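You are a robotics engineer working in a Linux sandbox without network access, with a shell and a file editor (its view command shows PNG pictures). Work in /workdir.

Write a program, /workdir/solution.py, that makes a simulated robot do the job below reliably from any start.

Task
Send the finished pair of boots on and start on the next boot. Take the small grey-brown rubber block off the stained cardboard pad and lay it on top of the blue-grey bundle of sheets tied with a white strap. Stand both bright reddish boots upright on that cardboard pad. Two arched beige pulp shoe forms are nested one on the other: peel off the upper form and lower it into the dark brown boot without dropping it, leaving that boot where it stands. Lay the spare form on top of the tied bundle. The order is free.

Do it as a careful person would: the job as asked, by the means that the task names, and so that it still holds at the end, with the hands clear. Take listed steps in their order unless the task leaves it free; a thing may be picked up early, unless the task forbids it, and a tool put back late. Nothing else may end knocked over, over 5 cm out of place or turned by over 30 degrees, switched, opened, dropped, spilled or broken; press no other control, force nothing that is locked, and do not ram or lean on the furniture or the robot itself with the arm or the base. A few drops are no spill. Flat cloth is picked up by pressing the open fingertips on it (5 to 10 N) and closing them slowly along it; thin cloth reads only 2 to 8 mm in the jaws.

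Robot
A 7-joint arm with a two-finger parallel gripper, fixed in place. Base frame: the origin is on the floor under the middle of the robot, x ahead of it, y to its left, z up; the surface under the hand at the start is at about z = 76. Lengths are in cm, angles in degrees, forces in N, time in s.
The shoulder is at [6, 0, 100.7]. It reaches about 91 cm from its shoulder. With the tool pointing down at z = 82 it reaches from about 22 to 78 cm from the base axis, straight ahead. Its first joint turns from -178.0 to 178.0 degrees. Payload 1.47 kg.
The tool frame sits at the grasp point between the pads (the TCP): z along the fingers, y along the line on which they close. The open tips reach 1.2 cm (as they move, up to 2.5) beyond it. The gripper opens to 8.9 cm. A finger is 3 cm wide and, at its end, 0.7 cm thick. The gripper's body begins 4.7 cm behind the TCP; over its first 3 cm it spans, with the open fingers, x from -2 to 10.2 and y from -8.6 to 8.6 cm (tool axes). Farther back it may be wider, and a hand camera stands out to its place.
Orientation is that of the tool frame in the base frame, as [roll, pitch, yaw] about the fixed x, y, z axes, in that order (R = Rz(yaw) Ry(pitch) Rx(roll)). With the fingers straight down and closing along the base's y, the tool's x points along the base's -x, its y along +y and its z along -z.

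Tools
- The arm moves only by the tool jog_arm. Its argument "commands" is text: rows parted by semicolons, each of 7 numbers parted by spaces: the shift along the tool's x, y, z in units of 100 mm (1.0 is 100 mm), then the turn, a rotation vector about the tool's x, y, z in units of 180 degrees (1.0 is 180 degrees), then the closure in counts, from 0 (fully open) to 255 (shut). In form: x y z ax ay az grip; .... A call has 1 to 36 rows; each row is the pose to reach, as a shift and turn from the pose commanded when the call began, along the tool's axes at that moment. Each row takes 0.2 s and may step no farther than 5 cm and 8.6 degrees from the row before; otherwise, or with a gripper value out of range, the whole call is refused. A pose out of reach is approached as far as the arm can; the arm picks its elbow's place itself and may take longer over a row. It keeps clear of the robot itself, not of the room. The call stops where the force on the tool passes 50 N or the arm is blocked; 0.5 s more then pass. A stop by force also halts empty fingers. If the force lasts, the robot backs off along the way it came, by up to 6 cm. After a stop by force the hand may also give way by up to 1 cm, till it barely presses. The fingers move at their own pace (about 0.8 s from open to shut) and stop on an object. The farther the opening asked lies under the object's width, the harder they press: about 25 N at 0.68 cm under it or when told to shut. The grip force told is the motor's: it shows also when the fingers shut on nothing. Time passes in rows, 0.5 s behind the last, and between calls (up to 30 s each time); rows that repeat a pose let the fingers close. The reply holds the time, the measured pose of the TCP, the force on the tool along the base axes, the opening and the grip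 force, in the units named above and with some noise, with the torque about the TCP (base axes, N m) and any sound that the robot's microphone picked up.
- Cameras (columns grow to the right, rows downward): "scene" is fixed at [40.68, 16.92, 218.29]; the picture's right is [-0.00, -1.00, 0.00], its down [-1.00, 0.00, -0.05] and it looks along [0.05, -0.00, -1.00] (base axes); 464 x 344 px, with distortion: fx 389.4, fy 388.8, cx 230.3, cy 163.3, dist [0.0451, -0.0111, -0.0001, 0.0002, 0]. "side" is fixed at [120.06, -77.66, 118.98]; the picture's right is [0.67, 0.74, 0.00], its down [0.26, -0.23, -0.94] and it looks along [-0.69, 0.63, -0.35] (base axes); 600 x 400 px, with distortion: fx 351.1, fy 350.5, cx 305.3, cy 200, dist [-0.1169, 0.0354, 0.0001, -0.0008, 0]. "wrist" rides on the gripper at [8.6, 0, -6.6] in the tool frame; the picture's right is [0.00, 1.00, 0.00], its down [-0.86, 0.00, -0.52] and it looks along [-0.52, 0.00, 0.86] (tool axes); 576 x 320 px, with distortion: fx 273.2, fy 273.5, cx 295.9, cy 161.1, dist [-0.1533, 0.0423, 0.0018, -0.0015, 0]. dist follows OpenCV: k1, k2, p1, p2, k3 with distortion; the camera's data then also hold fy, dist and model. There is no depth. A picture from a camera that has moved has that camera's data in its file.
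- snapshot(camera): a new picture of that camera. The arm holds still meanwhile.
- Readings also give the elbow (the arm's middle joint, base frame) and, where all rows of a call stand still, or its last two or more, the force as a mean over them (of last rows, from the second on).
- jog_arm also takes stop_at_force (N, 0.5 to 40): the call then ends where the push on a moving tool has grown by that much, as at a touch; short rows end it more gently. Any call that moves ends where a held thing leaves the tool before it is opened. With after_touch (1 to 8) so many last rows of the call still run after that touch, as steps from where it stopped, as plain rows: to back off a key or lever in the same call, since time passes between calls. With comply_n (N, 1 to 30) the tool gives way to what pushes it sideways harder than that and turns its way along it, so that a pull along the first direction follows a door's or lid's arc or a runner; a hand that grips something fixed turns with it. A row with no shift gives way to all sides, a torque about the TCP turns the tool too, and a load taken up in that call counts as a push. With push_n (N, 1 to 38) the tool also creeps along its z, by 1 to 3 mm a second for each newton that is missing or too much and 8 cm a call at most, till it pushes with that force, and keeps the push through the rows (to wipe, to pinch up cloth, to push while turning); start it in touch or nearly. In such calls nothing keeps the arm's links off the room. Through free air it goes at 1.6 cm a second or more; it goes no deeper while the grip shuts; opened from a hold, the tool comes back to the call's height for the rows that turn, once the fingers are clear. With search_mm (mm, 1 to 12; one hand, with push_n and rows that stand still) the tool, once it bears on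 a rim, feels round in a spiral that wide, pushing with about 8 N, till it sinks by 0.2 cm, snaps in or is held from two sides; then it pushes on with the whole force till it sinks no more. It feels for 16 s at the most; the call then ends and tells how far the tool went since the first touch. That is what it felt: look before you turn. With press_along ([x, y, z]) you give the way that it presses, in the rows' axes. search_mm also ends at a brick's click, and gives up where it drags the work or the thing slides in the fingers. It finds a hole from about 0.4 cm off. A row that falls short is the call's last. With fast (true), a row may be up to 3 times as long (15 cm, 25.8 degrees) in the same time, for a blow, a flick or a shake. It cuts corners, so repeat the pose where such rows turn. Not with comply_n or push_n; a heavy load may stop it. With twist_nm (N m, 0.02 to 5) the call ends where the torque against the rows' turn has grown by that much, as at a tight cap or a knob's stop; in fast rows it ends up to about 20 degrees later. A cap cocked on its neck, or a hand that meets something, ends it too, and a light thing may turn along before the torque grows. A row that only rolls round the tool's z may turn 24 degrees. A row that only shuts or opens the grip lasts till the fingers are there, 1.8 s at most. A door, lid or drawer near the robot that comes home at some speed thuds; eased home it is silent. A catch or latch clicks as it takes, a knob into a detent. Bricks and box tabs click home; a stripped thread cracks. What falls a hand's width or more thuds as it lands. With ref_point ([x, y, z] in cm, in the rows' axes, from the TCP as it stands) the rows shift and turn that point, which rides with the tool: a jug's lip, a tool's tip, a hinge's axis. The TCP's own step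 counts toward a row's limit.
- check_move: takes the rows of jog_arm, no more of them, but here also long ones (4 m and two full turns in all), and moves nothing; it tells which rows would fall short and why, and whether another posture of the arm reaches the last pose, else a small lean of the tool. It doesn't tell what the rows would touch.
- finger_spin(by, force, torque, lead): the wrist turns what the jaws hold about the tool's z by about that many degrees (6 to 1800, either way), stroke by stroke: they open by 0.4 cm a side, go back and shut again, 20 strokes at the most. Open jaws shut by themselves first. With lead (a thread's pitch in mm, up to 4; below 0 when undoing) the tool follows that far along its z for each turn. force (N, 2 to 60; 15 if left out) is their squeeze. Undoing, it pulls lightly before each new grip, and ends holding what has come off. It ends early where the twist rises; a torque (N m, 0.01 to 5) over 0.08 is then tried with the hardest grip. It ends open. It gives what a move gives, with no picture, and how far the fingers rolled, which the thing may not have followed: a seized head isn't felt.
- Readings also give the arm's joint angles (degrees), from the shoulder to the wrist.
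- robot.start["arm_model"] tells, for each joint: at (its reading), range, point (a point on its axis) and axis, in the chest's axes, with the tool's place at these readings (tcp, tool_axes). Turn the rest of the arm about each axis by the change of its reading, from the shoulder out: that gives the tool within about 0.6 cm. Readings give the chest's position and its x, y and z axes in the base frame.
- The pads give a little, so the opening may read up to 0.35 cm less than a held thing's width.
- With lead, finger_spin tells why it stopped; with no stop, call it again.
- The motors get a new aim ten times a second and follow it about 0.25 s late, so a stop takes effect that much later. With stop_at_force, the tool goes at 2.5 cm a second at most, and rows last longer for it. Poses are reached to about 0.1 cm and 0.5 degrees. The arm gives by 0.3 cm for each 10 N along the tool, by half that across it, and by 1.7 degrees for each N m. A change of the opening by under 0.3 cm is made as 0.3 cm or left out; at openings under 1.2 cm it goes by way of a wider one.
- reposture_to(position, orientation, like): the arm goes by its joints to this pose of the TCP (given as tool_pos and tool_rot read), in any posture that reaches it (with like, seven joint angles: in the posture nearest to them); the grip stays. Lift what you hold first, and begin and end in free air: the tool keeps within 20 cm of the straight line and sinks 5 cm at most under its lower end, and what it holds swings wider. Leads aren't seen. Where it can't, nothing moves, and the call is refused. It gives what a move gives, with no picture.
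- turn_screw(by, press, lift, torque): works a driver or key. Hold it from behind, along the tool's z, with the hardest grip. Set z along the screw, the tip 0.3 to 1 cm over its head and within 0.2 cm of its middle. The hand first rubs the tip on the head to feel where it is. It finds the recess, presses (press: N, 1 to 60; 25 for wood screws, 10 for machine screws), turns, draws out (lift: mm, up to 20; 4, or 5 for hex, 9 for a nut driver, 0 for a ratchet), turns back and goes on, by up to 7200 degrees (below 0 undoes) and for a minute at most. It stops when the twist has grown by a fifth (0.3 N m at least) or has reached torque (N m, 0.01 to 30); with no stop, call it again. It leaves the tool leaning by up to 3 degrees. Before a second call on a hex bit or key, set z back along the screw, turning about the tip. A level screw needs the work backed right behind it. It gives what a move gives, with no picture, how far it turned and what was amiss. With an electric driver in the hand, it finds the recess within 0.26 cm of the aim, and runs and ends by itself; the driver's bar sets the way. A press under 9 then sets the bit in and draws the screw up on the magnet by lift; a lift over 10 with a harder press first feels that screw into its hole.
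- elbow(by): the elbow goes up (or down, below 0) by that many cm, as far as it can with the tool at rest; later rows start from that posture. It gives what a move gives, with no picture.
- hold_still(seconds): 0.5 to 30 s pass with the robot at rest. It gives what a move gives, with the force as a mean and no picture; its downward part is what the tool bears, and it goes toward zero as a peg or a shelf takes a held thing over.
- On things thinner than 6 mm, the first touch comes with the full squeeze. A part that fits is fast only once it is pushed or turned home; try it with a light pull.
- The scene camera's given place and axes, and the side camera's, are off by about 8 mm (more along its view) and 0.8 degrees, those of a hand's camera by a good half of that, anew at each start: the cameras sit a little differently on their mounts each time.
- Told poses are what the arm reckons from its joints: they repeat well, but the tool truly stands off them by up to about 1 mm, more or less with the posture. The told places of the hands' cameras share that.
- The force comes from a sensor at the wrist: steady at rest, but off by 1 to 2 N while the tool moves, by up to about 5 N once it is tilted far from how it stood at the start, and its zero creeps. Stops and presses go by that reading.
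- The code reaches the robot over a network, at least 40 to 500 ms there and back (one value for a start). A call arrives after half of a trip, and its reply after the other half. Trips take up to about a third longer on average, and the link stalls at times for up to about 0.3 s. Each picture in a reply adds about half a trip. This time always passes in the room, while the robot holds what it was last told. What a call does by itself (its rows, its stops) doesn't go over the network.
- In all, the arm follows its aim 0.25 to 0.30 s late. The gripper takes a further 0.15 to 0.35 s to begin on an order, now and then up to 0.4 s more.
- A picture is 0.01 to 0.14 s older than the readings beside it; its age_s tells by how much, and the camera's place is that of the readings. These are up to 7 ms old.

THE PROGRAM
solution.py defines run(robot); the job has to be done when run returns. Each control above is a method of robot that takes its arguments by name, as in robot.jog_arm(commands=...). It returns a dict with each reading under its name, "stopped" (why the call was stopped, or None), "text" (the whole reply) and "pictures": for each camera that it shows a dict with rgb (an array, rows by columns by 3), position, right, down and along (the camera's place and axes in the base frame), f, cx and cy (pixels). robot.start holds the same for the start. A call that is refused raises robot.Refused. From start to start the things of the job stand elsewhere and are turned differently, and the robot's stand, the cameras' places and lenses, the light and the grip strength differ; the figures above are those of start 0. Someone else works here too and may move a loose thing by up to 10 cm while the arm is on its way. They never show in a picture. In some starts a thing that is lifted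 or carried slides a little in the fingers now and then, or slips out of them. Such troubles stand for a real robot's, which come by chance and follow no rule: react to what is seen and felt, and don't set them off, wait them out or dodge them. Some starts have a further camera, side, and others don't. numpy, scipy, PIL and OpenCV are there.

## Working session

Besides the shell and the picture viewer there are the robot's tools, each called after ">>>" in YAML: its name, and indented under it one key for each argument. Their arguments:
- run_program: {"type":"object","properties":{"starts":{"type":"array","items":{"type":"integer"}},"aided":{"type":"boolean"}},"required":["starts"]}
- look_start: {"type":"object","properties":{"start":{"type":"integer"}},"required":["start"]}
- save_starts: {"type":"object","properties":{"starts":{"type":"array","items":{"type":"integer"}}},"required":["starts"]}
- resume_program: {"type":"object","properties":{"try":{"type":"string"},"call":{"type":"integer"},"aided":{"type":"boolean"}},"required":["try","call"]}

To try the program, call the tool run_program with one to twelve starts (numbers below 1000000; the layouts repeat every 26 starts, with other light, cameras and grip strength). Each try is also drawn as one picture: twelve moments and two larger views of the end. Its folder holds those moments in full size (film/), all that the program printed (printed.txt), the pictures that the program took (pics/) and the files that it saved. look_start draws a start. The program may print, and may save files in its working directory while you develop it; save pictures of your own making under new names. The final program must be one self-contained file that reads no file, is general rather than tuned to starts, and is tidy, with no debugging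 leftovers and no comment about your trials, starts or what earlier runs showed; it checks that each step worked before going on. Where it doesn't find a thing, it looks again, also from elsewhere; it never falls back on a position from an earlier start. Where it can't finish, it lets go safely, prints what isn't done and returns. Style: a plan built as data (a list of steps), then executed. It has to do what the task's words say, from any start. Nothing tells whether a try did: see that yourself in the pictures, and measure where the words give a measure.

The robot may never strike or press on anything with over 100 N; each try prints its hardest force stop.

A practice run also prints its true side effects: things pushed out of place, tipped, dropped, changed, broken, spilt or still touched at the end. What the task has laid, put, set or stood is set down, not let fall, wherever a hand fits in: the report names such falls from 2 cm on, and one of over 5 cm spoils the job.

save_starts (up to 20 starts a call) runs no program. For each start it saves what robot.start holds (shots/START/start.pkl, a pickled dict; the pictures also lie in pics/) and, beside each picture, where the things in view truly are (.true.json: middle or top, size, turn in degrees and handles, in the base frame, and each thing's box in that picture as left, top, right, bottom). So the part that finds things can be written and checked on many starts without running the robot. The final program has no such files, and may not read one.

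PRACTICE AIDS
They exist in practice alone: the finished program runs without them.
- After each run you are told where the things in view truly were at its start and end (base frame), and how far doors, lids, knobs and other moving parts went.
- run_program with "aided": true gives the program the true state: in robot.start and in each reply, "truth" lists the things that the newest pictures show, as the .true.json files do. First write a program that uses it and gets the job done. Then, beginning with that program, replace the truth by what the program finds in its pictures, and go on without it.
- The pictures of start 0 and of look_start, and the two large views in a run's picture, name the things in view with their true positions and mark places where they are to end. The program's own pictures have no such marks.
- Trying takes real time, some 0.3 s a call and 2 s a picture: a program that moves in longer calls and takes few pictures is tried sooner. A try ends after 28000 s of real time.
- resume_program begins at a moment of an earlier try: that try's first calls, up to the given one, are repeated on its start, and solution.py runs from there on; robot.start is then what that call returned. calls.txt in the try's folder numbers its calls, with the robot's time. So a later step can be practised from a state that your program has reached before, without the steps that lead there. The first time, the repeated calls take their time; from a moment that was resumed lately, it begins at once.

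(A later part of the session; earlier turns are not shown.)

```bash
cd /workdir && cat src/a_geometry.py src/b_arm.py
```

```text
"""Clear the pad, stand the finished boots on it and put a shoe form into the next boot.

Lengths are in cm, angles in degrees and forces in N, all in the robot's base frame.
A thing's own frame has x toward its toe (or along its length) and its origin under its middle.
"""
import heapq
import math
from collections.abc import Callable
from contextlib import suppress
from dataclasses import dataclass, replace
from functools import cache
from itertools import product

import cv2
import numpy as np
from scipy import ndimage
from scipy.spatial import cKDTree
from scipy.spatial.transform import Rotation

# ---------------------------------------------------------------- geometry

UP = np.array([0.0, 0.0, 1.0])
FINGERS_DOWN = np.diag([1.0, -1.0, -1.0])
SHOULDER = np.array([6.0, 0.0, 100.7])


class Setback(Exception):
    """A step did not work out and has to be begun anew."""


def unit(v):
    v = np.asarray(v, float)
    return v / np.sqrt((v * v).sum(-1, keepdims=True) + 1e-18)


def wrap(angle, period=360.0):
    return (angle + period / 2) % period - period / 2


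def heading(yaw):
    return np.array([np.cos(np.radians(yaw)), np.sin(np.radians(yaw)), 0.0])


def about_z(yaw):
    c, s, _ = heading(yaw)
    return np.array([[c, -s, 0.0], [s, c, 0.0], [0.0, 0.0, 1.0]])


def about_y(pitch):
    c, s, _ = heading(pitch)
    return np.array([[c, 0.0, s], [0.0, 1.0, 0.0], [-s, 0.0, c]])


def pitched(yaw, pitch):
    """Tool axes with the fingers pointing toward yaw, pitch below level, the camera ahead."""
    return about_z(yaw) @ about_y(pitch - 90.0) @ FINGERS_DOWN


def bearing(point):
    return np.degrees(np.arctan2(point[1] - SHOULDER[1], point[0] - SHOULDER[0]))


def flat(points):
    """Points seen from above, as complex numbers."""
    return points[..., 0] + 1j * points[..., 1]


def grid(*axes):
    return np.stack(np.meshgrid(*axes, indexing="ij"), -1).reshape(-1, len(axes)).astype(float)


@dataclass(frozen=True, eq=False)
class Pose:
    at: np.ndarray
    axes: np.ndarray

    def __matmul__(self, other):
        return Pose(self.at + self.axes @ other.at, self.axes @ other.axes)

    def inverse(self):
        return Pose(-self.axes.T @ self.at, self.axes.T)

    def carry(self, points):
        return np.asarray(points, float) @ self.axes.T + self.at

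    def shifted(self, by):
        return Pose(self.at + by, self.axes)

    def raised(self, by):
        return self.shifted(by * UP)

    def backed(self, by):
        return self.shifted(-by * self.axes[:, 2])

    def yaw_and_lean(self):
        """A tool pose as a turn about the vertical, within half a turn of the arm, and a lean."""
        _, _, z, w = Rotation.from_matrix(self.axes @ FINGERS_DOWN).as_quat()
        yaw = bearing(self.at) + wrap(2 * np.degrees(np.arctan2(z, w)) - bearing(self.at))
        return yaw, Rotation.from_matrix(about_z(-yaw) @ self.axes @ FINGERS_DOWN).as_rotvec()


STAY = Pose(np.zeros(3), np.eye(3))


def blend(start, end, arc=False):
    """The tool pose at any share of a move; on an arc the hand turns the way that spares its last joint."""
    (yaw0, lean0), (yaw1, lean1) = start.yaw_and_lean(), end.yaw_and_lean()
    swing, turn = (bearing(end.at) - bearing(start.at), yaw1 - yaw0) if arc else (0.0, wrap(yaw1 - yaw0))
    near, far = start.at - SHOULDER, about_z(-swing) @ (end.at - SHOULDER)

    def pose_at(share):
        lean = Rotation.from_rotvec(lean0 + share * (lean1 - lean0)).as_matrix()
        return Pose(SHOULDER + about_z(share * swing) @ (near + share * (far - near)),
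                    about_z(yaw0 + share * turn) @ lean @ FINGERS_DOWN)
    return pose_at


def between(start, end, stride=4.0, swing=7.0, arc=False):
    """Tool poses along a move, each within a stride and a swing of the one before."""
    (yaw0, lean0), (yaw1, lean1) = start.yaw_and_lean(), end.yaw_and_lean()
    turn = np.hypot(yaw1 - yaw0 if arc else wrap(yaw1 - yaw0), np.degrees(np.linalg.norm(lean1 - lean0)))
    count = max(1, math.ceil(max(np.linalg.norm(end.at - start.at) / stride, turn / swing)))
    return list(map(blend(start, end, arc), np.arange(1, count + 1) / count))


def through(poses, stride=4.0, swing=7.0):
    return [pose for a, b in zip(poses, poses[1:]) for pose in between(a, b, stride, swing)]


# ---------------------------------------------------------------- the things

LEDGE_Z, BELT_Z, PAD_Z, BUNDLE_Z = 76.0, 75.5, 75.9, 81.5
PAD_HALF = np.array([22.5, 11.25])
BUNDLE_HALF = np.array([20.0, 14.0])
MOST_OVERHANG = 4.0
SHAFT_X, SHAFT_HALF, RIM_Z = -6.77, np.array([6.0, 3.69]), 17.12


def rim(scale=1.0, count=48):
    """The edge of a boot's opening."""
    t = np.linspace(0, 2 * np.pi, count, endpoint=False)
    return np.column_stack([SHAFT_X + scale * SHAFT_HALF[0] * np.cos(t), scale * SHAFT_HALF[1] * np.sin(t),
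                            RIM_Z + 0.21 * np.cos(t) + 0.4 * np.cos(2 * t)])


def arch(foot_x, foot_z, half_width, top_x, top_z, squareness=0.75):
    """A rounded cross-section from one lower edge over the top to the other."""
    t = np.linspace(0, np.pi, 13)
    rise = np.abs(np.sin(t)) ** squareness
    return np.column_stack([foot_x + (top_x - foot_x) * rise,
                            half_width * np.sign(np.cos(t)) * np.abs(np.cos(t)) ** squareness,
                            foot_z + (top_z - foot_z) * rise])


SOLE = np.array([(x, side * y, 0.0) for side in (-1, 1) for x, y in
                 [(-13.0, 0.8), (-12, 2.5), (-10, 3.8), (-8, 4.2), (-4, 4.2), (0, 4.7), (4, 5.15),
                  (7, 5.0), (10, 4.0), (12, 2.7), (13.4, 0.8)]])
VAMP = [arch(x, 2.5, half_width, x, top) for x, half_width, top in
        [(-2, 3.9, 12.5), (1, 4.2, 10.2), (4, 4.4, 8.7), (7, 4.2, 8.0), (10, 3.4, 6.9), (12, 2.1, 5.3),
         (12.8, 0.6, 3.8)]]
BOOT = np.vstack([SOLE, SOLE + 2 * UP, *VAMP, *[rim(1.04, 24) - drop * UP for drop in (0, 3, 6, 9, 12)],
                  [[-13.3, 0, 18.6], [-13.4, 0, 19.7]]])
FORM_ARCHES = [arch(*section, squareness=0.94) for section in
               [(7.79, 0.0, 2.2, 7.44, 2.39), (6.42, 0.0, 2.79, 6.21, 3.81), (3.0, 0.0, 3.04, 3.0, 4.32),
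                (0.0, 0.0, 3.17, 0.0, 4.94), (-3.15, 0.0, 3.38, -1.95, 5.66), (-5.12, 1.83, 3.27, -4.31, 6.47),
                (-6.49, 4.67, 2.95, -6.41, 7.7), (-7.12, 6.62, 2.45, -8.06, 9.48)]]
FORM = np.vstack(FORM_ARCHES)
BLOCK = grid([-3.9, 0, 3.9], [-2.6, 0, 2.6], [0, 2.2])
SHAPES = {"boot": BOOT, "form": FORM, "block": BLOCK,
          "pad": grid([-PAD_HALF[0], PAD_HALF[0]], [-PAD_HALF[1], PAD_HALF[1]], [0]),
          "bundle": grid(np.linspace(-23.5, 23.5, 24), np.linspace(-14.5, 14.5, 15), [-3, 0])}


@dataclass(frozen=True)
class Thing:
    """Where a thing stands; z is its foot, or the top of the pad and of the bundle."""
    kind: str
    x: float
    y: float
    z: float
    yaw: float

    @property
    def at(self):
        return np.array([self.x, self.y, self.z])

    @property
    def pose(self):
        return Pose(self.at, about_z(self.yaw))

    @property
    def points(self):
        return self.pose.carry(SHAPES[self.kind])

    @property
    def focus(self):
        """The point to look at: the middle, or a boot's opening."""
        return self.pose.carry([SHAFT_X, 0.0, RIM_Z]) if self.kind == "boot" else self.at

    @property
    def half(self):
        return BUNDLE_HALF if self.kind == "bundle" else SHAPES[self.kind][:, :2].max(0)

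    def margin(self, points):
        """How far the points lie inside the edge of this pad or bundle."""
        return float((self.half - np.abs(self.pose.inverse().carry(points)[..., :2])).min())


def rests_on(thing, support):
    return support.margin(thing.points) > (-MOST_OVERHANG - 0.8 if thing.kind == "boot" else 1.0)


# ---------------------------------------------------------------- reach and clearance

UPPER_ARM, FOREARM, WRIST_OFFSET, HAND_LENGTH = 29.77, 35.12, 7.6, 24.7
UPPER_ARM_SKEW, FOREARM_SKEW = 10.16, 12.75
SHORTEST_STRETCH, LONGEST_STRETCH = 17.0, 64.2
EASY_ROLL = 155.0
FULL_GAP = 8.88
STAND_POST = grid([-11.0, -9.0], [15.5, 17.5], np.arange(76, 160, 3))
CAMERA = Pose(np.array([8.6, 0.0, -6.6]),
              np.array([[0.0, -0.8562, -0.5166], [1.0, 0.0, 0.0], [0.0, -0.5166, 0.8562]]))


def stretch(at, along):
    """The least distance from shoulder to wrist for tool points and finger directions."""
    back = SHOULDER - (at - HAND_LENGTH * along)
    axial = (back * along).sum(-1)
    return np.hypot(axial, np.sqrt(np.maximum((back ** 2).sum(-1) - axial ** 2, 0)) - WRIST_OFFSET)


@cache
def hand_balls(gap):
    """Balls (x, y, z, radius) that cover the hand, in the tool frame, the fingers first."""
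    half = gap / 2
    fingers = [(x, s * (half + 0.5), z, 0.8) for s in (-1, 1) for x in (-0.8, 0.8) for z in (1.2, -1.2)]
    links = [(0, s * y, z, r) for s in (-1, 1) for y, z, r in
             [(half + 1.3, -3.5, 1.5), (half + 2.6, -6.2, 1.7), (2.0, -8.2, 3.0)]]
    body = [(0, 0, -13, 4.3), (0, 0, -19, 4.6), (0, 0, -HAND_LENGTH, 4.6), (-5.3, 0, -12.5, 2.3), (9, 0, -7.5, 2.7)]
    return np.array(fingers + links + body, float)


FINGER_BALLS = 8


def arm_frame(pose):
    """Elbow, wrist, forearm direction and the wrist's offset with the elbow straight up; None out of reach.

    The offset is tried all round the hand's axis: it fits where the wrist's hinge is square to the forearm.
    """
    along, ahead = pose.axes[:, 2], heading(bearing(pose.at))
    upright = unit(UP * (ahead @ along) - ahead * along[2])
    aside, rolls = np.cross(along, upright), np.radians(np.arange(-135, 136, 6))[:, None]
    outward, hinge = np.cos(rolls) * upright + np.sin(rolls) * aside, np.cos(rolls) * aside - np.sin(rolls) * upright
    wrist = pose.at - HAND_LENGTH * along - WRIST_OFFSET * outward
    span = np.linalg.norm(wrist - SHOULDER, axis=1, keepdims=True)
    line = (wrist - SHOULDER) / span
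    above = unit(UP - line * line[:, 2:])
    foot = (UPPER_ARM ** 2 - FOREARM ** 2 + span ** 2) / (2 * span)
    height = np.sqrt(np.maximum(UPPER_ARM ** 2 - foot ** 2, 0))
    slope = -np.radians(FOREARM_SKEW) - np.arctan2(height, span - foot)
    forearm = line * np.cos(slope) + above * np.sin(slope)

    skew, bent_back = (forearm * hinge).sum(1), (forearm * outward).sum(1) < 0
    strain = np.where(skew[:-1] * skew[1:] <= 0, (np.abs(rolls[:, 0]) + bent_back)[1:], np.inf)
    i = strain.argmin()
    frames = np.stack([SHOULDER + foot * line + height * above, wrist, forearm, outward], 1)
    frame = (skew[i] * frames[i + 1] - skew[i + 1] * frames[i]) / (skew[i] - skew[i + 1])
    reach = frame[1] - SHOULDER
    in_reach = SHORTEST_STRETCH < np.linalg.norm(reach) < LONGEST_STRETCH and reach @ ahead > 12
    return tuple(frame) if in_reach and np.isfinite(strain[i]) else None


def angle_about(axis, start, end):
    return np.degrees(np.arctan2(np.cross(start, end) @ axis, start @ end))


def elbow_up_joints(pose):
    elbow, wrist, forearm, outward = arm_frame(pose)
    right, hinge = heading(bearing(wrist) - 90), np.cross(pose.axes[:, 2], outward)
    shoulder = angle_about(-right, UP, elbow - SHOULDER) - UPPER_ARM_SKEW
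    return [bearing(wrist), shoulder, 0.0, angle_about(-right, UP, forearm) % 360 - shoulder,
            angle_about(forearm, right, hinge), angle_about(-hinge, forearm, pose.axes[:, 2]),
            angle_about(pose.axes[:, 2], outward, pose.axes[:, 0])]


def wrist_roll(pose):
    return abs(elbow_up_joints(pose)[6]) if arm_frame(pose) else np.inf


def arm_balls(pose, gap):
    """Balls that cover hand and arm, or None out of reach. An elbow that is drawn back strays to the sides."""
    frame = arm_frame(pose)
    if frame is None:
        return None
    elbow, wrist, forearm, _ = frame
    right = heading(bearing(wrist) - 90)
    stray = max((SHOULDER - elbow) @ heading(bearing(wrist)) - 8, 0) * right
    centres = [(SHOULDER + elbow) / 2, (SHOULDER + 3 * elbow) / 4, elbow, elbow + 7 * right, elbow + stray, elbow - stray,
               wrist - 29 * forearm + 6 * right, wrist - 24 * forearm, wrist - 19 * forearm, wrist - 14 * forearm,
               wrist - 7 * forearm + 5 * right, wrist + 5 * right, wrist]
    hand = hand_balls(gap)
    return np.vstack([np.column_stack([pose.carry(hand[:, :3]), hand[:, 3]]),
                      np.column_stack([centres, np.full(len(centres), 5.0)])])


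class Obstacles:
    def __init__(self, things):
        self.tree = cKDTree(np.vstack([STAND_POST] + [thing.points for thing in things if thing.kind != "pad"]))

    def distance(self, points):
        return min(self.tree.query(points, distance_upper_bound=8.0)[0].min(), 8.0)

    def room(self, pose, gap, load=None):
        """The least clearance of arm, hand and load (points in the tool frame); -inf out of reach.

        The load needs less, as it keeps to its way better than the elbow does and is best carried low.
        """
        balls = arm_balls(pose, gap)
        if balls is None:
            return -np.inf
        rooms = [(self.tree.query(balls[:, :3])[0] - balls[:, 3]).min(),
                 (balls[FINGER_BALLS:, 2] - balls[FINGER_BALLS:, 3]).min() - BELT_Z]
        if load is not None:
            points = pose.carry(load)
            rooms += [1.5 * self.distance(points), 3 * (points[:, 2].min() - LEDGE_Z)]
        return min(rooms)


def route(start, end, obstacles, gap, load):
    """Tool poses round the shoulder, swerving up or aside where that is needed to keep clear."""
    stride, wanted_room = 3.0, 7.0
    last = max(len(between(start, end, stride, 6.0, arc=True)), 2)
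    pose_at = blend(start, end, arc=True)

    def place(node):
        return pose_at(node[0] / last).shifted(stride * np.array(node[1:]))

    @cache
    def room(node):
        return obstacles.room(place(node), gap, load)

    first, goal = (0, 0, 0, 0), (last, 0, 0, 0)
    moves = [move for move in product((0, 1), *[(-1, 0, 1)] * 3) if 0 < np.abs(move).sum() <= 2]
    least_room = min(room(first), room(goal), 1.5) - 0.3
    frontier, visited = [(0.0, 0.0, [first])], set()
    while frontier and len(visited) < 12000:
        _, cost, nodes = heapq.heappop(frontier)
        node = nodes[-1]
        if node == goal:
            smooth = ndimage.convolve1d(np.array(nodes, float), [0.2, 0.6, 0.2], axis=0)
            return through([start] + [place(node) for node in smooth[1:-1]] + [end], 4.6, 8.0)
        if node in visited:
            continue
        visited.add(node)
        for move in moves:
            new = tuple(a + b for a, b in zip(node, move))
            if new in visited or new[0] > last or new[3] < 0 or not room(new) > least_room:
                continue
            toll = 1 + 0.05 * new[3] + 12 * max(1 - room(new) / wanted_room, 0) ** 2
            total = cost + toll * math.dist(new, node)
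            heapq.heappush(frontier, (total + 1.7 * math.dist(new, goal), total, nodes + [new]))
    raise Setback("there is no clear way for the arm")


# ---------------------------------------------------------------- the arm

ROWS_PER_CALL, ROWS_PER_LEG = 36, 8
FELL_SHORT = "it fell short of its aim"


class Arm:
    """The robot's arm and gripper, driven by poses in the base frame."""

    def __init__(self, robot):
        self.robot = robot
        self.opening = FULL_GAP
        self.note(robot.start)

    def note(self, reply):
        self.pose = Pose(np.array(reply["tool_pos"], float),
                         Rotation.from_euler("xyz", reply["tool_rot"], degrees=True).as_matrix())
        self.gap, self.squeeze = reply["finger_gap"], reply["gripper_force"]
        self.force = np.array(reply["contact_force"], float)
        self.joints = reply["joint angles"]
        return reply.get("stopped")

    def jog(self, offsets, **guards):
        closure = round(255 * (1 - self.opening / FULL_GAP))
        rows = [np.r_[offset.at / 10, Rotation.from_matrix(offset.axes).as_rotvec() / np.pi] for offset in offsets]
        commands = "; ".join(" ".join(f"{value:.5f}" for value in row) + f" {closure}" for row in rows)
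        try:
            return self.note(self.robot.jog_arm(commands=commands, **guards))
        except self.robot.Refused as refusal:
            raise Setback(f"a move was refused: {refusal}") from refusal

    def follow(self, poses, **guards):
        """Pass through the poses; returns why the move was stopped, or None."""
        for first in range(0, len(poses), ROWS_PER_CALL - 1):
            lead_in = between(self.pose, poses[first], 4.8, 8.3)
            here = self.pose.inverse()
            stopped = self.jog([here @ pose for pose in lead_in + poses[first + 1:first + ROWS_PER_CALL - 1]], **guards)
            if stopped:
                return stopped
        return None if self.is_near(poses[-1], 1.5, 5.0) else FELL_SHORT

    def is_near(self, pose, distance, angle):
        return len(between(self.pose, pose, distance, angle)) == 1

    def cruise(self, poses):
        """Follow poses through free air, bringing the elbow back up whenever it drifts aside."""
        for first in range(0, len(poses), ROWS_PER_LEG):
            leg = poses[first:first + ROWS_PER_LEG]
            stopped = self.follow(leg)
            if not stopped and abs(self.joints[2]) > 8 and wrist_roll(leg[-1]) < EASY_ROLL:
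                stopped = self.square_up(leg[-1])
            if stopped:
                return stopped
        return None

    def line(self, pose, stride=2.0, **guards):
        return self.follow(between(self.pose, pose, stride), **guards)

    def ease_wrist(self):
        """Bring a hand that is wound past half a turn back within it, so that routes unwind it."""
        yaw, roll = self.pose.yaw_and_lean()[0] - bearing(self.pose.at), self.joints[4] + self.joints[6]
        if yaw * roll > 120 ** 2:
            return self.line(Pose(self.pose.at, about_z(185 * np.sign(yaw) - yaw) @ self.pose.axes))
        return None

    def fingers(self, opening):
        self.opening = float(np.clip(opening, 0.0, FULL_GAP))
        if self.jog([STAY]):
            self.jog([STAY])

    def close_gently(self, narrowest, bite=0.45):
        """Close in small steps until the fingers are held back by at least the bite."""
        while narrowest < self.gap < self.opening + bite:
            self.fingers(self.opening - 0.32)

    def pinch_lightly(self, narrowest, widest):
        """Feel the width of what lies between the fingers, then just hold it."""
        self.fingers(widest)
        self.close_gently(narrowest, 0.12)
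        for _ in range(3):
            width = self.gap
            self.fingers(width + 0.3)
            self.fingers(width - 0.28)
            if self.gap < narrowest or self.gap > self.opening + 0.2:
                return

    def square_up(self, pose):
        """Take up a pose in free air again with the elbow up, where the arm finds a way to."""
        angles = Rotation.from_matrix(pose.axes).as_euler("xyz", degrees=True)
        try:
            return self.note(self.robot.reposture_to(position=pose.at.tolist(), orientation=angles.tolist(),
                                                     like=[float(angle) for angle in elbow_up_joints(pose)]))
        except self.robot.Refused:
            return None
```

```bash
cd /workdir && cat src/c_sight.py src/c_things.py
```

```text
# ---------------------------------------------------------------- pictures

FINGER_TINT, USUAL_BRIGHTNESS = np.array([0.955, 1.0, 1.012]), 112.0


def ramp(values, zero, one):
    return np.clip((values - zero) / (one - zero), 0, 1).astype(np.float32)


def colours_of(rgb):
    """How much each pixel of a balanced picture looks like each of the colours that matter."""
    red, green, blue = np.moveaxis(np.log(cv2.GaussianBlur(rgb, (0, 0), 0.7) + 8), 2, 0)
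    warmth, coolness = red - green, blue - green

    def like(its_warmth, its_coolness, within):
        return ramp(np.hypot(warmth - its_warmth, coolness - its_coolness), within, 0.4 * within)

    def brighter(channel, zero, one):
        return ramp(channel, np.log(zero + 8), np.log(one + 8))

    beige = ramp(warmth - coolness, 0.0, 0.13) * ramp(abs(warmth - 0.05), 0.13, 0.07)
    return {"black": brighter(np.maximum(red, green), 70, 20),
            "dusky": brighter(green, 105, 55),
            "white": brighter(red, 110, 160),
            "red": ramp(warmth, 0.05, 0.14) * ramp(coolness, -0.17, -0.09) * brighter(red, 25, 45),
            "bright red": ramp(rgb[..., 0] ** 2 - rgb[..., 1] ** 2, 0, 12000),
            "blue": like(-0.13, 0.21, 0.09),
            "grey": like(0.04, -0.04, 0.1) * brighter(green, 165, 135) * brighter(green, 25, 45),
            "beige": beige * brighter(green, 35, 65),
            "bright beige": beige * brighter(green, 55, 85)}


def finger(gap, side):
    """The corners of one finger in the tool frame."""
    tip = 2.5 - 1.3 * (gap / FULL_GAP) ** 2.4
    corners = [(1.42, 0.74, -0.16), (1.36, 0.23, -0.15), (1.33, -0.02, -0.3), (1.54, 0.88, -5), (1.42, -0.04, -5)]
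    return np.array([(edge * x, side * (gap / 2 + y), tip + z) for x, y, z in corners for edge in (-1, 1)])


def knuckle(gap, side):
    return grid([-1.8, 1.8], side * (gap / 2 + np.array([0.0, 2.0])), np.array([-0.9, -3.0]) - gap / 8)


def nudge(amounts):
    """A shift and a turn, given as six numbers."""
    return Pose(np.array(amounts[:3]), Rotation.from_rotvec(amounts[3:], degrees=True).as_matrix())


@dataclass(frozen=True, eq=False)
class View:
    """A picture of the hand's camera, with the pixels in which nothing is known to be in the way."""
    picture: dict
    hand: Pose
    pose: Pose
    colours: dict
    clear: np.ndarray

    def pixels(self, points):
        x, y, depth = np.moveaxis(self.pose.inverse().carry(points), -1, 0)
        x, y = x / depth.clip(1.0), y / depth.clip(1.0)
        k1, k2, p1, p2, k3 = self.picture["dist"]
        r2 = (x * x + y * y).clip(max=2.4)
        bend = 1 + r2 * (k1 + r2 * (k2 + r2 * k3)) + 2 * p1 * y + 2 * p2 * x
        return np.stack([self.picture["cx"] + self.picture["f"] * (x * bend + p2 * r2),
                         self.picture["cy"] + self.picture["fy"] * (y * bend + p1 * r2)], -1).astype(np.float32)

    def cover(self, parts, grown=0):
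        """The pixels that convex parts cover."""
        mask = np.zeros_like(self.clear)
        for part in parts:
            hull = cv2.convexHull(self.pixels(part).clip(-4000, 4000))
            cv2.fillConvexPoly(mask, (16 * hull).astype(np.int32), 1.0, shift=4)
        return cv2.dilate(mask, None, iterations=grown) if grown else mask

    def past(self, parts):
        return replace(self, clear=self.clear * (1 - self.cover(parts, 4)))

    def outline(self, parts, pose):
        """Points along the visible outline of a body, in its own frame, and the outward directions."""
        points, normals = [], []
        for part in parts:
            pixels = self.pixels(pose.carry(part))
            corners = cv2.convexHull(pixels, returnPoints=False)[:, 0]
            corners = np.r_[corners, corners[0]]
            sides = np.diff(pixels[corners], axis=0)
            lengths = np.r_[0, np.cumsum(np.linalg.norm(sides, axis=1))]
            side, share = np.divmod(np.interp(np.arange(0, min(lengths[-1], 3000), 4.0), lengths, range(len(corners))), 1)
            side, share = side.astype(int), share[:, None]
            points.append((1 - share) * part[corners[side]] + share * part[corners[side + 1]])
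            normals.append(unit(sides[side, ::-1] * [1, -1]))
        points, normals = np.vstack(points), np.vstack(normals)
        pixels = self.pixels(pose.carry(points))
        shown = sample(self.clear, pixels) > 0.99
        if len(parts) > 1:
            shown &= sample(self.cover(map(pose.carry, parts)), pixels + 2.5 * normals) < 0.5
        return points[shown], normals[shown]

    def edges(self, colour, pixels, normals, reach):
        """How far out from each pixel the colour ends most sharply; nan where it does not."""
        steps = np.arange(-reach - 1.5, reach + 1.6, 0.25)
        across = pixels[:, None] + steps[:, None] * normals[:, None]
        profile, clear = sample(self.colours[colour], across), sample(self.clear, across) > 0.99
        drops = (profile[:, :-12] - profile[:, 12:]) * clear[:, :-12] * clear[:, 12:]
        best = np.argmax(ndimage.gaussian_filter1d(drops, 3.0) * (1 - 0.3 * np.abs(steps[6:-6]) / reach), 1)
        return np.where(drops[range(len(best)), best] > 0.2, steps[6:-6][best], np.nan)


def sample(image, pixels):
    return ndimage.map_coordinates(image, [pixels[..., 1], pixels[..., 0]], order=1)


def align(views, parts, colour, pose, leeway, reaches):
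    """Move a body until its outline lies on the edges of its colour.

    The leeway tells how far it is likely to be off along and about its own axes.
    Returns the pose, and the share of the visible outline that is then borne out.
    """
    amounts = np.zeros(6)

    def misses(amounts):
        moved = pose @ nudge(amounts * leeway)
        return np.concatenate([((view.pixels(moved.carry(points)) - targets) * normals).sum(1)
                               for view, points, normals, targets in matches])

    for reach in reaches:
        matches, moved = [], pose @ nudge(amounts * leeway)
        for view in views:
            points, normals = view.outline(parts, moved)
            pixels = view.pixels(moved.carry(points))
            matches.append((view, points, normals, pixels + view.edges(colour, pixels, normals, reach)[:, None] * normals))
        off = np.nan_to_num(misses(amounts))
        slopes = np.array([(np.nan_to_num(misses(amounts + 0.01 * axis)) - off) / 0.01 for axis in np.eye(6)])
        step = np.zeros(6)
        for tolerance in reach / np.array([1, 2, 4, 4]):
            weighted = slopes / (1 + ((off + step @ slopes) / tolerance) ** 2)
            step = -np.linalg.solve(weighted @ slopes.T + reach * np.eye(6), weighted @ off + reach * amounts)
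        amounts = amounts + step
    final = misses(amounts)
    return pose @ nudge(amounts * leeway), (np.abs(final) < 2.0).sum() / (len(final) + 4)


class Eyes:
    """The hand's camera, with its colours and its seat on the hand found from the look of the open fingers."""

    def __init__(self, pictures):
        stack = np.array([picture["rgb"] for picture in pictures], np.float32)
        self.gains, self.seat = USUAL_BRIGHTNESS / np.median(stack[..., 1]), STAY
        view = self.bare_view({**pictures[0], "rgb": stack.max(0)})
        fingers = [CAMERA.inverse().carry(finger(FULL_GAP, side)) for side in (-1, 1)]
        seen, _ = align([view], fingers, "dusky", view.pose, np.array([0.3, 0.3, 0.6, 0.1, 0.1, 0.5]), (30, 16, 8, 4, 3))
        self.seat = seen.inverse() @ view.pose
        tint = stack[:, cv2.erode(view.cover(map(seen.carry, fingers)), None, iterations=5) > 0].mean((0, 1))
        self.gains = self.gains * FINGER_TINT * tint[1] / tint

    def bare_view(self, picture):
        axes = Rotation.from_matrix(np.column_stack([picture[way] for way in ("right", "down", "along")])).as_matrix()
        told = Pose(np.array(picture["position"], float), axes)
        rgb = (picture["rgb"] * self.gains).astype(np.float32)
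        clear = np.pad(np.ones(np.subtract(rgb.shape[:2], 6), np.float32), 3)
        return View(picture, told @ CAMERA.inverse(), told @ self.seat, colours_of(rgb), clear)

    def view(self, picture, gap):
        view = self.bare_view(picture)
        return view.past([view.hand.carry(part(gap, side)) for part in (finger, knuckle) for side in (-1, 1)])


# ---------------------------------------------------------------- finding the things

PAIR = ("first boot", "second boot")
NESTING = 0.4
UNSEEN = 0.4
CLOSE_REACHES = (28, 20, 14, 10, 6, 4, 3, 3)


@dataclass(frozen=True, eq=False)
class Look:
    """Convex parts whose outline is the edge of a colour, and marks: points that show a colour, or lack it."""
    colour: str
    parts: list
    spacing: float
    least_fit: float
    marks: list


def frame(half, z, count):
    """Points along the sides of a level rectangle."""
    square = grid(np.linspace(-1, 1, count), np.linspace(-1, 1, count), [1])
    return square[np.abs(square[:, :2]).max(1) == 1] * [*half, z]


def lacking(colour, points):
    """Marks for a colour that shows on neither side of a thing."""
    return [(points[side * points[:, 1] >= 0], colour, False) for side in (-1, 1)]


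VAMP_TOP = np.vstack([VAMP[i][[6, 4, 8]] for i in (3, 2, 4, 5)])
FORM_TOP = np.vstack([FORM_ARCHES[i][[6, 4, 8]] for i in (3, 1, 2, 4, 5, 6)])
BLOCK_TOP = grid([0, -2.8, 2.8], [0, -1.5, 1.5], [2.0])
BLOCK_SIDES = np.vstack([frame(half, z, 2) for half in ((3.81, 2.07), (3.36, 2.52)) for z in (0.57, 1.63)])
SHEET = grid([0, -15, -7, 9, 19], [0, -11.5, 11.5], [0])
STRAP = grid([-19.0], np.arange(-12, 13, 4), [0])
LOOKS = {
    "boot": Look("black", [rim()], 1.2, 0.07,
                 [(VAMP_TOP, "red", True), (rim(0.75, 12)[4:9], "black", True), (rim(0.75, 12), "red", False),
                  (rim(1.35, 12), "black", False)]),
    "form": Look("beige", [np.vstack(pair) for pair in zip(FORM_ARCHES, FORM_ARCHES[1:])], 1.5, 0.2,
                 [(FORM_TOP, "beige", True), *lacking("beige", frame((10.5, 5.6), 3.5, 5))]),
    "block": Look("grey", [BLOCK_SIDES], 1.2, 0.2,
                  [(BLOCK_TOP, "grey", True), *lacking("grey", frame((5.4, 4.1), 1.0, 5))]),
    "pad": Look("beige", [SHAPES["pad"]], 2.5, 0.2,
                [(frame(PAD_HALF - 2, 0, 7), "beige", True), *lacking("beige", frame(PAD_HALF + 2.5, 0, 7))]),
    "bundle": Look("blue", [grid([-17.9, 22.4], [-14, 14], [0])], 1.5, 0.2,
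                   [(SHEET, "blue", True), (STRAP, "white", True), (frame((26, 17), 0, 7), "blue", False)]),
}


def shade(views, points, colour, shown=True, unseen=UNSEEN):
    """How well the points show a colour, or lack it, in the views that have them in sight."""
    total, weight = 0.01 * unseen, 0.01
    for view in views:
        pixels = view.pixels(points)
        clear, strength = sample(view.clear, pixels), sample(view.colours[colour], pixels)
        total, weight = total + clear * (strength if shown else 1 - strength), weight + clear
    return total / weight


def likeness(views, kind, places):
    """How well each place (x, y, z, yaw) bears the marks of a kind of thing."""
    scores = np.ones(len(places))
    for points, colour, shown in LOOKS[kind].marks:
        left = scores > 0.05
        turned = np.exp(1j * np.radians(places[left, 3:])) * flat(points)
        marks = places[left, None, :3] + np.dstack(np.broadcast_arrays(turned.real, turned.imag, points[:, 2]))
        scores[left] *= shade(views, marks, colour, shown).mean(1)
    return scores


def best_matches(views, kind, places, tries, apart, reaches):
    """The things that stand at the likeliest of the places (x, y, z, yaw), each fitted to its outline."""
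    look, origins, yaws = LOOKS[kind], places[:, :3], places[:, 3]
    scores, fits = likeness(views, kind, places), {}
    while tries and scores.max(initial=0) > 0.05:
        i, tries = scores.argmax(), tries - 1
        scores[(np.linalg.norm(origins - origins[i], axis=1) < apart) & (np.abs(wrap(yaws - yaws[i])) < 40)] = 0
        pose, borne_out = align(views, look.parts, look.colour, Pose(origins[i], about_z(yaws[i])),
                                np.array([2, 2, 0, 0, 0, 12]), reaches)
        place = np.r_[pose.at, angle_about(UP, heading(0), pose.axes[:, 0])]
        if borne_out > 0.55:
            fits[Thing(kind, *place)] = borne_out ** 2 * likeness(views, kind, place[None])[0]
    found = []
    for thing in sorted(fits, key=fits.get, reverse=True):
        if fits[thing] > look.least_fit and all(math.dist(thing.focus, other.focus) > 1.2 * thing.half[1] for other in found):
            found.append(thing)
    return found


def search(views, kind, count=1, bundle=None):
    """Look all over the workplace for up to count things of a kind."""
    look = LOOKS[kind]
    spots = grid(np.arange(-50, 115, look.spacing), np.arange(-110, 110, look.spacing),
                 [BUNDLE_Z if kind == "bundle" else PAD_Z if kind in ("pad", "block") else LEDGE_Z])
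    spots = spots[np.abs(np.linalg.norm((spots - SHOULDER)[:, :2], axis=1) - 62) < 47]
    if bundle:
        spots[(np.abs(bundle.pose.inverse().carry(spots)[:, :2]) < BUNDLE_HALF).all(1), 2] = BUNDLE_Z
    (first_mark, *_), colour, _ = look.marks[0]
    spots = spots[shade(views, spots + first_mark * UP, colour, unseen=float(kind == "pad")) > 0.4]
    places = np.vstack([np.c_[spots - about_z(yaw) @ (first_mark * [1, 1, 0]), np.full(len(spots), yaw)]
                        for yaw in range(0, 360, 12)])
    return best_matches(views, kind, places, 3 * count + 2, 4 * look.spacing, (14, 10, 6, 4, 3, 3))[:count]


def find_again(views, thing):
    """The thing as the views show it close to where it was, or None."""
    places = grid(np.arange(-3, 3.1, 0.5), np.arange(-3, 3.1, 0.5), [0], np.arange(-18, 19, 6)) + [*thing.at, thing.yaw]
    return next(iter(best_matches(views, thing.kind, places, 3, 1.2, CLOSE_REACHES)), None)


def find_in_hand(view, kind, pose, fingertips):
    """The pose of a held thing that may have slid or swung between the fingers; as expected unless well seen."""
    look, pivot = LOOKS[kind], Pose(fingertips, view.hand.axes)
    seat = pivot.inverse() @ pose
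    fits = [align([view], [seat.carry(part) for part in look.parts], look.colour, pivot @ nudge([0, 0, 0, 0, swing, 0]),
                  np.array([0.7, 0.1, 0.7, 1.2, 10, 1.2]), CLOSE_REACHES) for swing in (0, -7, 7, -18)]
    best, borne_out = max(fits, key=lambda fit: fit[1])
    return best @ seat if borne_out > 0.85 else pose


def bodies(things):
    """Convex parts that cover the things, a boot as its foot and its shaft."""
    halves = {"boot": [BOOT[BOOT[:, 2] < 11], BOOT[BOOT[:, 0] < 1.5]]}
    return [thing.pose.carry(part) for thing in things for part in halves.get(thing.kind, [SHAPES[thing.kind]])]


def holds_form(views, boot):
    """Whether a form's tongue shows in the boot's opening."""
    opening = np.vstack([rim(scale, round(60 * scale)) for scale in np.arange(0.1, 0.85, 0.1)])
    return shade(views, boot.pose.carry(opening), "bright beige", unseen=0).mean() > 0.03


def hides_toe(view, boot):
    """Whether the boot's instep shows in front of the held form, as it does once that is in the shaft."""
    return shade([view], boot.pose.carry(np.vstack([VAMP[0][4:9], VAMP[1][4:9]])), "red", unseen=0).mean() > 0.3


def form_inside(boot):
    return Thing("form", *boot.pose.carry([-2.0, 0.0, 5.0]), boot.yaw)


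def redness(views, boot):
    vamp = boot.pose.carry(np.vstack(VAMP))
    return max(np.percentile(shade([view], vamp, "bright red", unseen=0), 88) for view in views)


def find_things(views, known):
    """The things of the job that the views show, by name."""
    boots = sorted(search(views, "boot", 3), key=lambda boot: redness(views, boot))
    beside = [view.past(bodies(boots)) for view in views]
    world = {thing.kind: thing for thing in search(beside, "pad") + search(beside, "bundle")}
    world.update(zip(["block"], search(beside, "block", 1, world.get("bundle"))))
    if len(boots) == 3 or boots and redness(views, boots[0]) < 0.36:
        world["dark boot"] = boots.pop(0)
    if pad := world.get("pad"):
        boots.sort(key=lambda boot: (not rests_on(boot, pad), abs(bearing(boot.at) - bearing(pad.at))))
    world.update(zip(PAIR, boots))

    forms = search(beside, "form", 2, world.get("bundle"))
    if "spare form" in known:
        forms.sort(key=lambda form: math.dist(form.at, known["spare form"].at))
    if "dark boot" in world and holds_form(views, world["dark boot"]):
        world["upper form"] = form_inside(world["dark boot"])
    elif forms:
        world["upper form"] = forms[1] if len(forms) == 2 else replace(forms[0], z=forms[0].z + NESTING)
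    world.update(zip(["spare form"], forms))
    return world


def nested(world):
    return {"upper form", "spare form"} <= set(world) and math.dist(world["upper form"].at, world["spare form"].at) < 4
```

```bash
cd /workdir && cat src/d_choice.py
```

```text
# ---------------------------------------------------------------- choosing grips and places

STANDOFF = 9.0
HOVER = 3.0
LEAST_ROOM = 1.0
TONGUE = np.array([-6.8, 0.0, 6.9])
# The tongue's x and z in the boot's frame and the form's toe-down pitch, from above the shaft to the insole.
WAY_INTO_BOOT = [(-4.0, 37.0, 39), (-3.4, 36.0, 73), (-3.0, 32.0, 73), (-2.2, 27.0, 73), (-1.9, 24.0, 73),
                 (-2.0, 22.0, 69), (-2.3, 21.0, 65), (-2.8, 19.9, 60), (-3.2, 19.1, 56), (-3.6, 18.5, 51),
                 (-4.2, 18.25, 44)]
DEEP_ENOUGH = 8
SHARES_WITH = {"first boot": "second boot", "second boot": "first boot", "block": "spare form"}


class Blocked(Setback):
    """A step cannot be done as things stand; another one may clear the way."""


@dataclass(frozen=True, eq=False)
class Grip:
    """A way to hold a thing; the poses are those of the tool in the thing's frame."""
    pose: Pose
    standoff: Pose
    opening: float
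    holding_gaps: tuple
    cost: float
    gentle: bool = False


def fingertips_at(point, yaw, pitch, overreach):
    return Pose(np.array(point, float), pitched(yaw, pitch)).backed(overreach)


def block_grip(yaw, pitch, short):
    tips = UP * (0.4 + 1.5 * np.cos(np.radians(pitch))) - short * heading(yaw)
    cost = (90 - pitch) / 100 + short / 4
    if yaw % 180:
        pose = fingertips_at(tips, yaw, pitch, 1.6)
        return Grip(pose, pose.backed(3).raised(7), FULL_GAP, (7.1, 8.2), cost + 0.3)
    pose = fingertips_at(tips, yaw, pitch, 2.2)
    return Grip(pose, pose.backed(3).raised(7), 8.0, (4.5, 5.6), cost)


def shaft_grip(side, yaw, pitch):
    """A pinch of a side wall of the shaft, leaning toward the toe or the heel for reach."""
    lean = np.cos(np.radians(pitch))
    tips = np.array([SHAFT_X, side * 3.75, 13.1 + 1.4 * lean]) + 3.2 * lean * heading(yaw)
    pose = fingertips_at(tips, yaw, pitch, 2.45)
    return Grip(pose, pose.raised(STANDOFF), 3.0, (0.15, 1.4), 1.5 * lean ** 2)


def tongue_grip(tips, pitch):
    """A grip high on the tongue, where it misses the form underneath."""
    pose = fingertips_at(tips, 0, pitch, 2.1)
    return Grip(pose, pose.raised(STANDOFF), 7.4, (4.0, 5.9), abs(pitch - 62) / 50, gentle=True)


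def arch_grip(yaw, pitch):
    pose = fingertips_at((-1.0, 0, 2.4), yaw, pitch, 2.1)
    return Grip(pose, pose.backed(STANDOFF + 2), FULL_GAP, (4.4, 6.2), (90 - pitch) / 25, gentle=True)


BLOCK_GRIPS = [block_grip(*way) for way in product((0, 90, 180, 270), range(90, 25, -5), (0.0, 0.8))]
SHAFT_GRIPS = [shaft_grip(*way) for way in product((-1, 1), (0, 180), (90, 80, 72, 64, 56))]
PEELING_GRIPS = [[tongue_grip(tips, pitch) for pitch in (62, 72, 52)]
                 for tips in ((-6.0, 0.0, 6.8), (-5.4, 0.0, 6.55), (-5.0, 0.0, 6.2))]
FORM_GRIPS = ([arch_grip(*way) for way in product((0, 180), (90, 75))]
              + [replace(grip, cost=grip.cost + 3) for grip in PEELING_GRIPS[1]])


def apart_from(world, *names):
    return [thing for name, thing in world.items() if name not in names]


def usable(grips, thing, others):
    """The grips that the arm can get to, the cheapest first; tight and twisted ones cost more."""
    obstacles = Obstacles(others)
    rooms = [min(obstacles.room(thing.pose @ grip.pose, grip.opening),
                 obstacles.room(thing.pose @ grip.standoff, FULL_GAP)) for grip in grips]
    rated = [replace(grip, cost=grip.cost + max(2.5 - room, 0) + 2 * (wrist_roll(thing.pose @ grip.pose) > EASY_ROLL))
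             for grip, room in zip(grips, rooms) if room > LEAST_ROOM]
    return sorted(rated, key=lambda grip: grip.cost)


class Places:
    """All the ways in which a kind of thing can be stood on the pad or the bundle."""

    def __init__(self, kind, support):
        self.kind, self.support = kind, support
        spacing, self.enough = (1.0, 1.5) if kind == "boot" else (2.0, 7.0)
        self.outline = flat(cv2.convexHull(SHAPES[kind][:, :2].astype(np.float32))[:, 0])
        local = grid(np.arange(-18, 18.1, spacing), np.arange(-6, 6.1, spacing), np.arange(0, 360, 7.5 * spacing))
        edge = flat(local)[:, None] + np.exp(1j * np.radians(local[:, 2:])) * self.outline
        margins = np.minimum(support.half[0] - np.abs(edge.real), support.half[1] - np.abs(edge.imag)).min(1)
        fits = margins > (-MOST_OVERHANG if kind == "boot" else 2.5)
        self.margins, self.yaws = margins[fits], support.yaw + local[fits, 2]
        self.middles = flat(support.pose.carry(local[fits] * [1, 1, 0]))
        self.turns = np.exp(1j * np.radians(self.yaws))

    def thing(self, i):
        return Thing(self.kind, self.middles[i].real, self.middles[i].imag, self.support.z, self.yaws[i])

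    def spread(self, points):
        return self.middles[:, None] + self.turns[:, None] * points

    def gaps_to(self, points):
        edge = self.spread(np.r_[self.outline, self.outline / 2])
        distances = cKDTree(points[:, :2]).query(np.dstack([edge.real, edge.imag]), distance_upper_bound=8.0)[0]
        return distances.min(1).clip(max=8.0)

    def costs_of(self, grip):
        """What it costs to hold the thing by this grip at each place; inf out of reach."""
        tool, along = self.spread(flat(grip.pose.at))[:, 0], self.turns * flat(grip.pose.axes[:, 2])
        level = np.ones(len(tool))
        span = stretch(np.column_stack([tool.real, tool.imag, level * (self.support.z + grip.pose.at[2] + HOVER)]),
                       np.column_stack([along.real, along.imag, level * grip.pose.axes[2, 2]]))
        twist = np.abs(np.angle(self.turns * flat(grip.pose.axes[:, 0]) / (tool - flat(SHOULDER)), deg=True))
        return np.where((span < LONGEST_STRETCH - 1.5) & (twist < 110), grip.cost + twist / 150, np.inf)

    def worth(self, thing, grips):
        costs = np.min([self.costs_of(grip) for grip in grips], 0)
        costs += (np.abs(self.middles - flat(thing.at)) / 50) ** 2 / self.enough
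        return self.margins.clip(max=self.enough) - self.margins.clip(max=0) ** 2 / 2 - costs

    def left_to_partner(self, partner_worth, side):
        """For each place of one boot, the worth of the few best left for the other, rather on its own side."""
        others = np.flatnonzero(np.isfinite(partner_worth))
        others = others[::len(others) // 800 + 1]
        spine, radii = self.spread(np.array([-9.0, -4.5, 0.0, 4.5, 8.7])), (4.2, 4.4, 4.9, 5.2, 4.7)
        gaps = np.full((len(spine), len(others)), np.inf)
        for i, j in product(range(len(radii)), repeat=2):
            gaps = np.minimum(gaps, np.abs(spine[:, i, None] - spine[others, j]) - radii[i] - radii[j])
        shafts = spine[:, 0] - flat(SHOULDER)
        crossed = side * np.angle(shafts[others] / shafts[:, None]) < 0
        worth = partner_worth[others] + 0.6 * gaps.clip(max=3.0) - 2.0 * crossed
        return np.sort(np.where(gaps > 1.5, worth, -20.0))[:, -4:].sum(1) / 4


def choose_move(world, name, support_name, grips):
    """The grip and the place that put a thing well inside the support's edge, clear of the rest."""
    thing, support = world[name], world[support_name]
    grips = usable(grips, thing, apart_from(world, name))
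    if not grips:
        raise Blocked(f"the hand cannot get at the {name}")
    places = Places(thing.kind, support)
    gaps = places.gaps_to(np.vstack([other.points for other in apart_from(world, name, support_name, "pad")]))
    scores = places.worth(thing, grips) + 0.6 * gaps.clip(max=places.enough + 1.5)
    free = gaps > (LEAST_ROOM if name in PAIR else 4.0)
    partner = world.get(SHARES_WITH.get(name))
    if partner and not rests_on(partner, support):
        if name in PAIR:
            partner_grips = usable(SHAFT_GRIPS, partner, apart_from(world, *PAIR)) or grips
            side = bearing(partner.at) - bearing(thing.at)
            scores += places.left_to_partner(places.worth(partner, partner_grips), side)
        else:
            its_places = Places(partner.kind, support)
            kept_free = its_places.thing(its_places.worth(partner, FORM_GRIPS).argmax())
            scores += 0.8 * places.gaps_to(kept_free.points).clip(max=5.0)

    obstacles = Obstacles(apart_from(world, name, support_name))
    costs = np.array([places.costs_of(grip) for grip in grips])
    for i in [i for i in np.argsort(-scores) if free[i] and np.isfinite(scores[i])][:300]:
        place = places.thing(i)
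        for grip in [grips[k] for k in np.argsort(costs[:, i]) if np.isfinite(costs[k, i])]:
            if all(obstacles.room(place.pose @ pose, grip.opening) > LEAST_ROOM
                   for pose in (grip.pose, grip.pose.raised(HOVER), grip.standoff)):
                return grip, place
    raise Blocked(f"there is no place for the {name} on the {support_name}")


def way_into(boot, grip):
    """The tool poses that thread a form toe first down the shaft, the fingertips staying above the rim."""
    poses = [Pose(np.array([x, 0.0, z]), about_y(pitch)) @ grip.pose.shifted(-TONGUE) for x, z, pitch in WAY_INTO_BOOT]
    return [boot.pose @ pose.raised(max(RIM_Z + 0.5 - pose.backed(-2.1).at[2], 0.0)) for pose in poses]


def choose_tongue_grip(world, name, boot_name, grips):
    """The grip by which the arm can both peel off the form and bring it into the boot."""
    obstacles = Obstacles(apart_from(world, name, boot_name, "spare form"))
    for grip in usable(grips, world[name], apart_from(world, name, "spare form")):
        if all(obstacles.room(pose, 5.5) > LEAST_ROOM for pose in way_into(world[boot_name], grip)):
            return grip
    raise Blocked(f"the arm cannot bring the {name} into the {boot_name}")
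```

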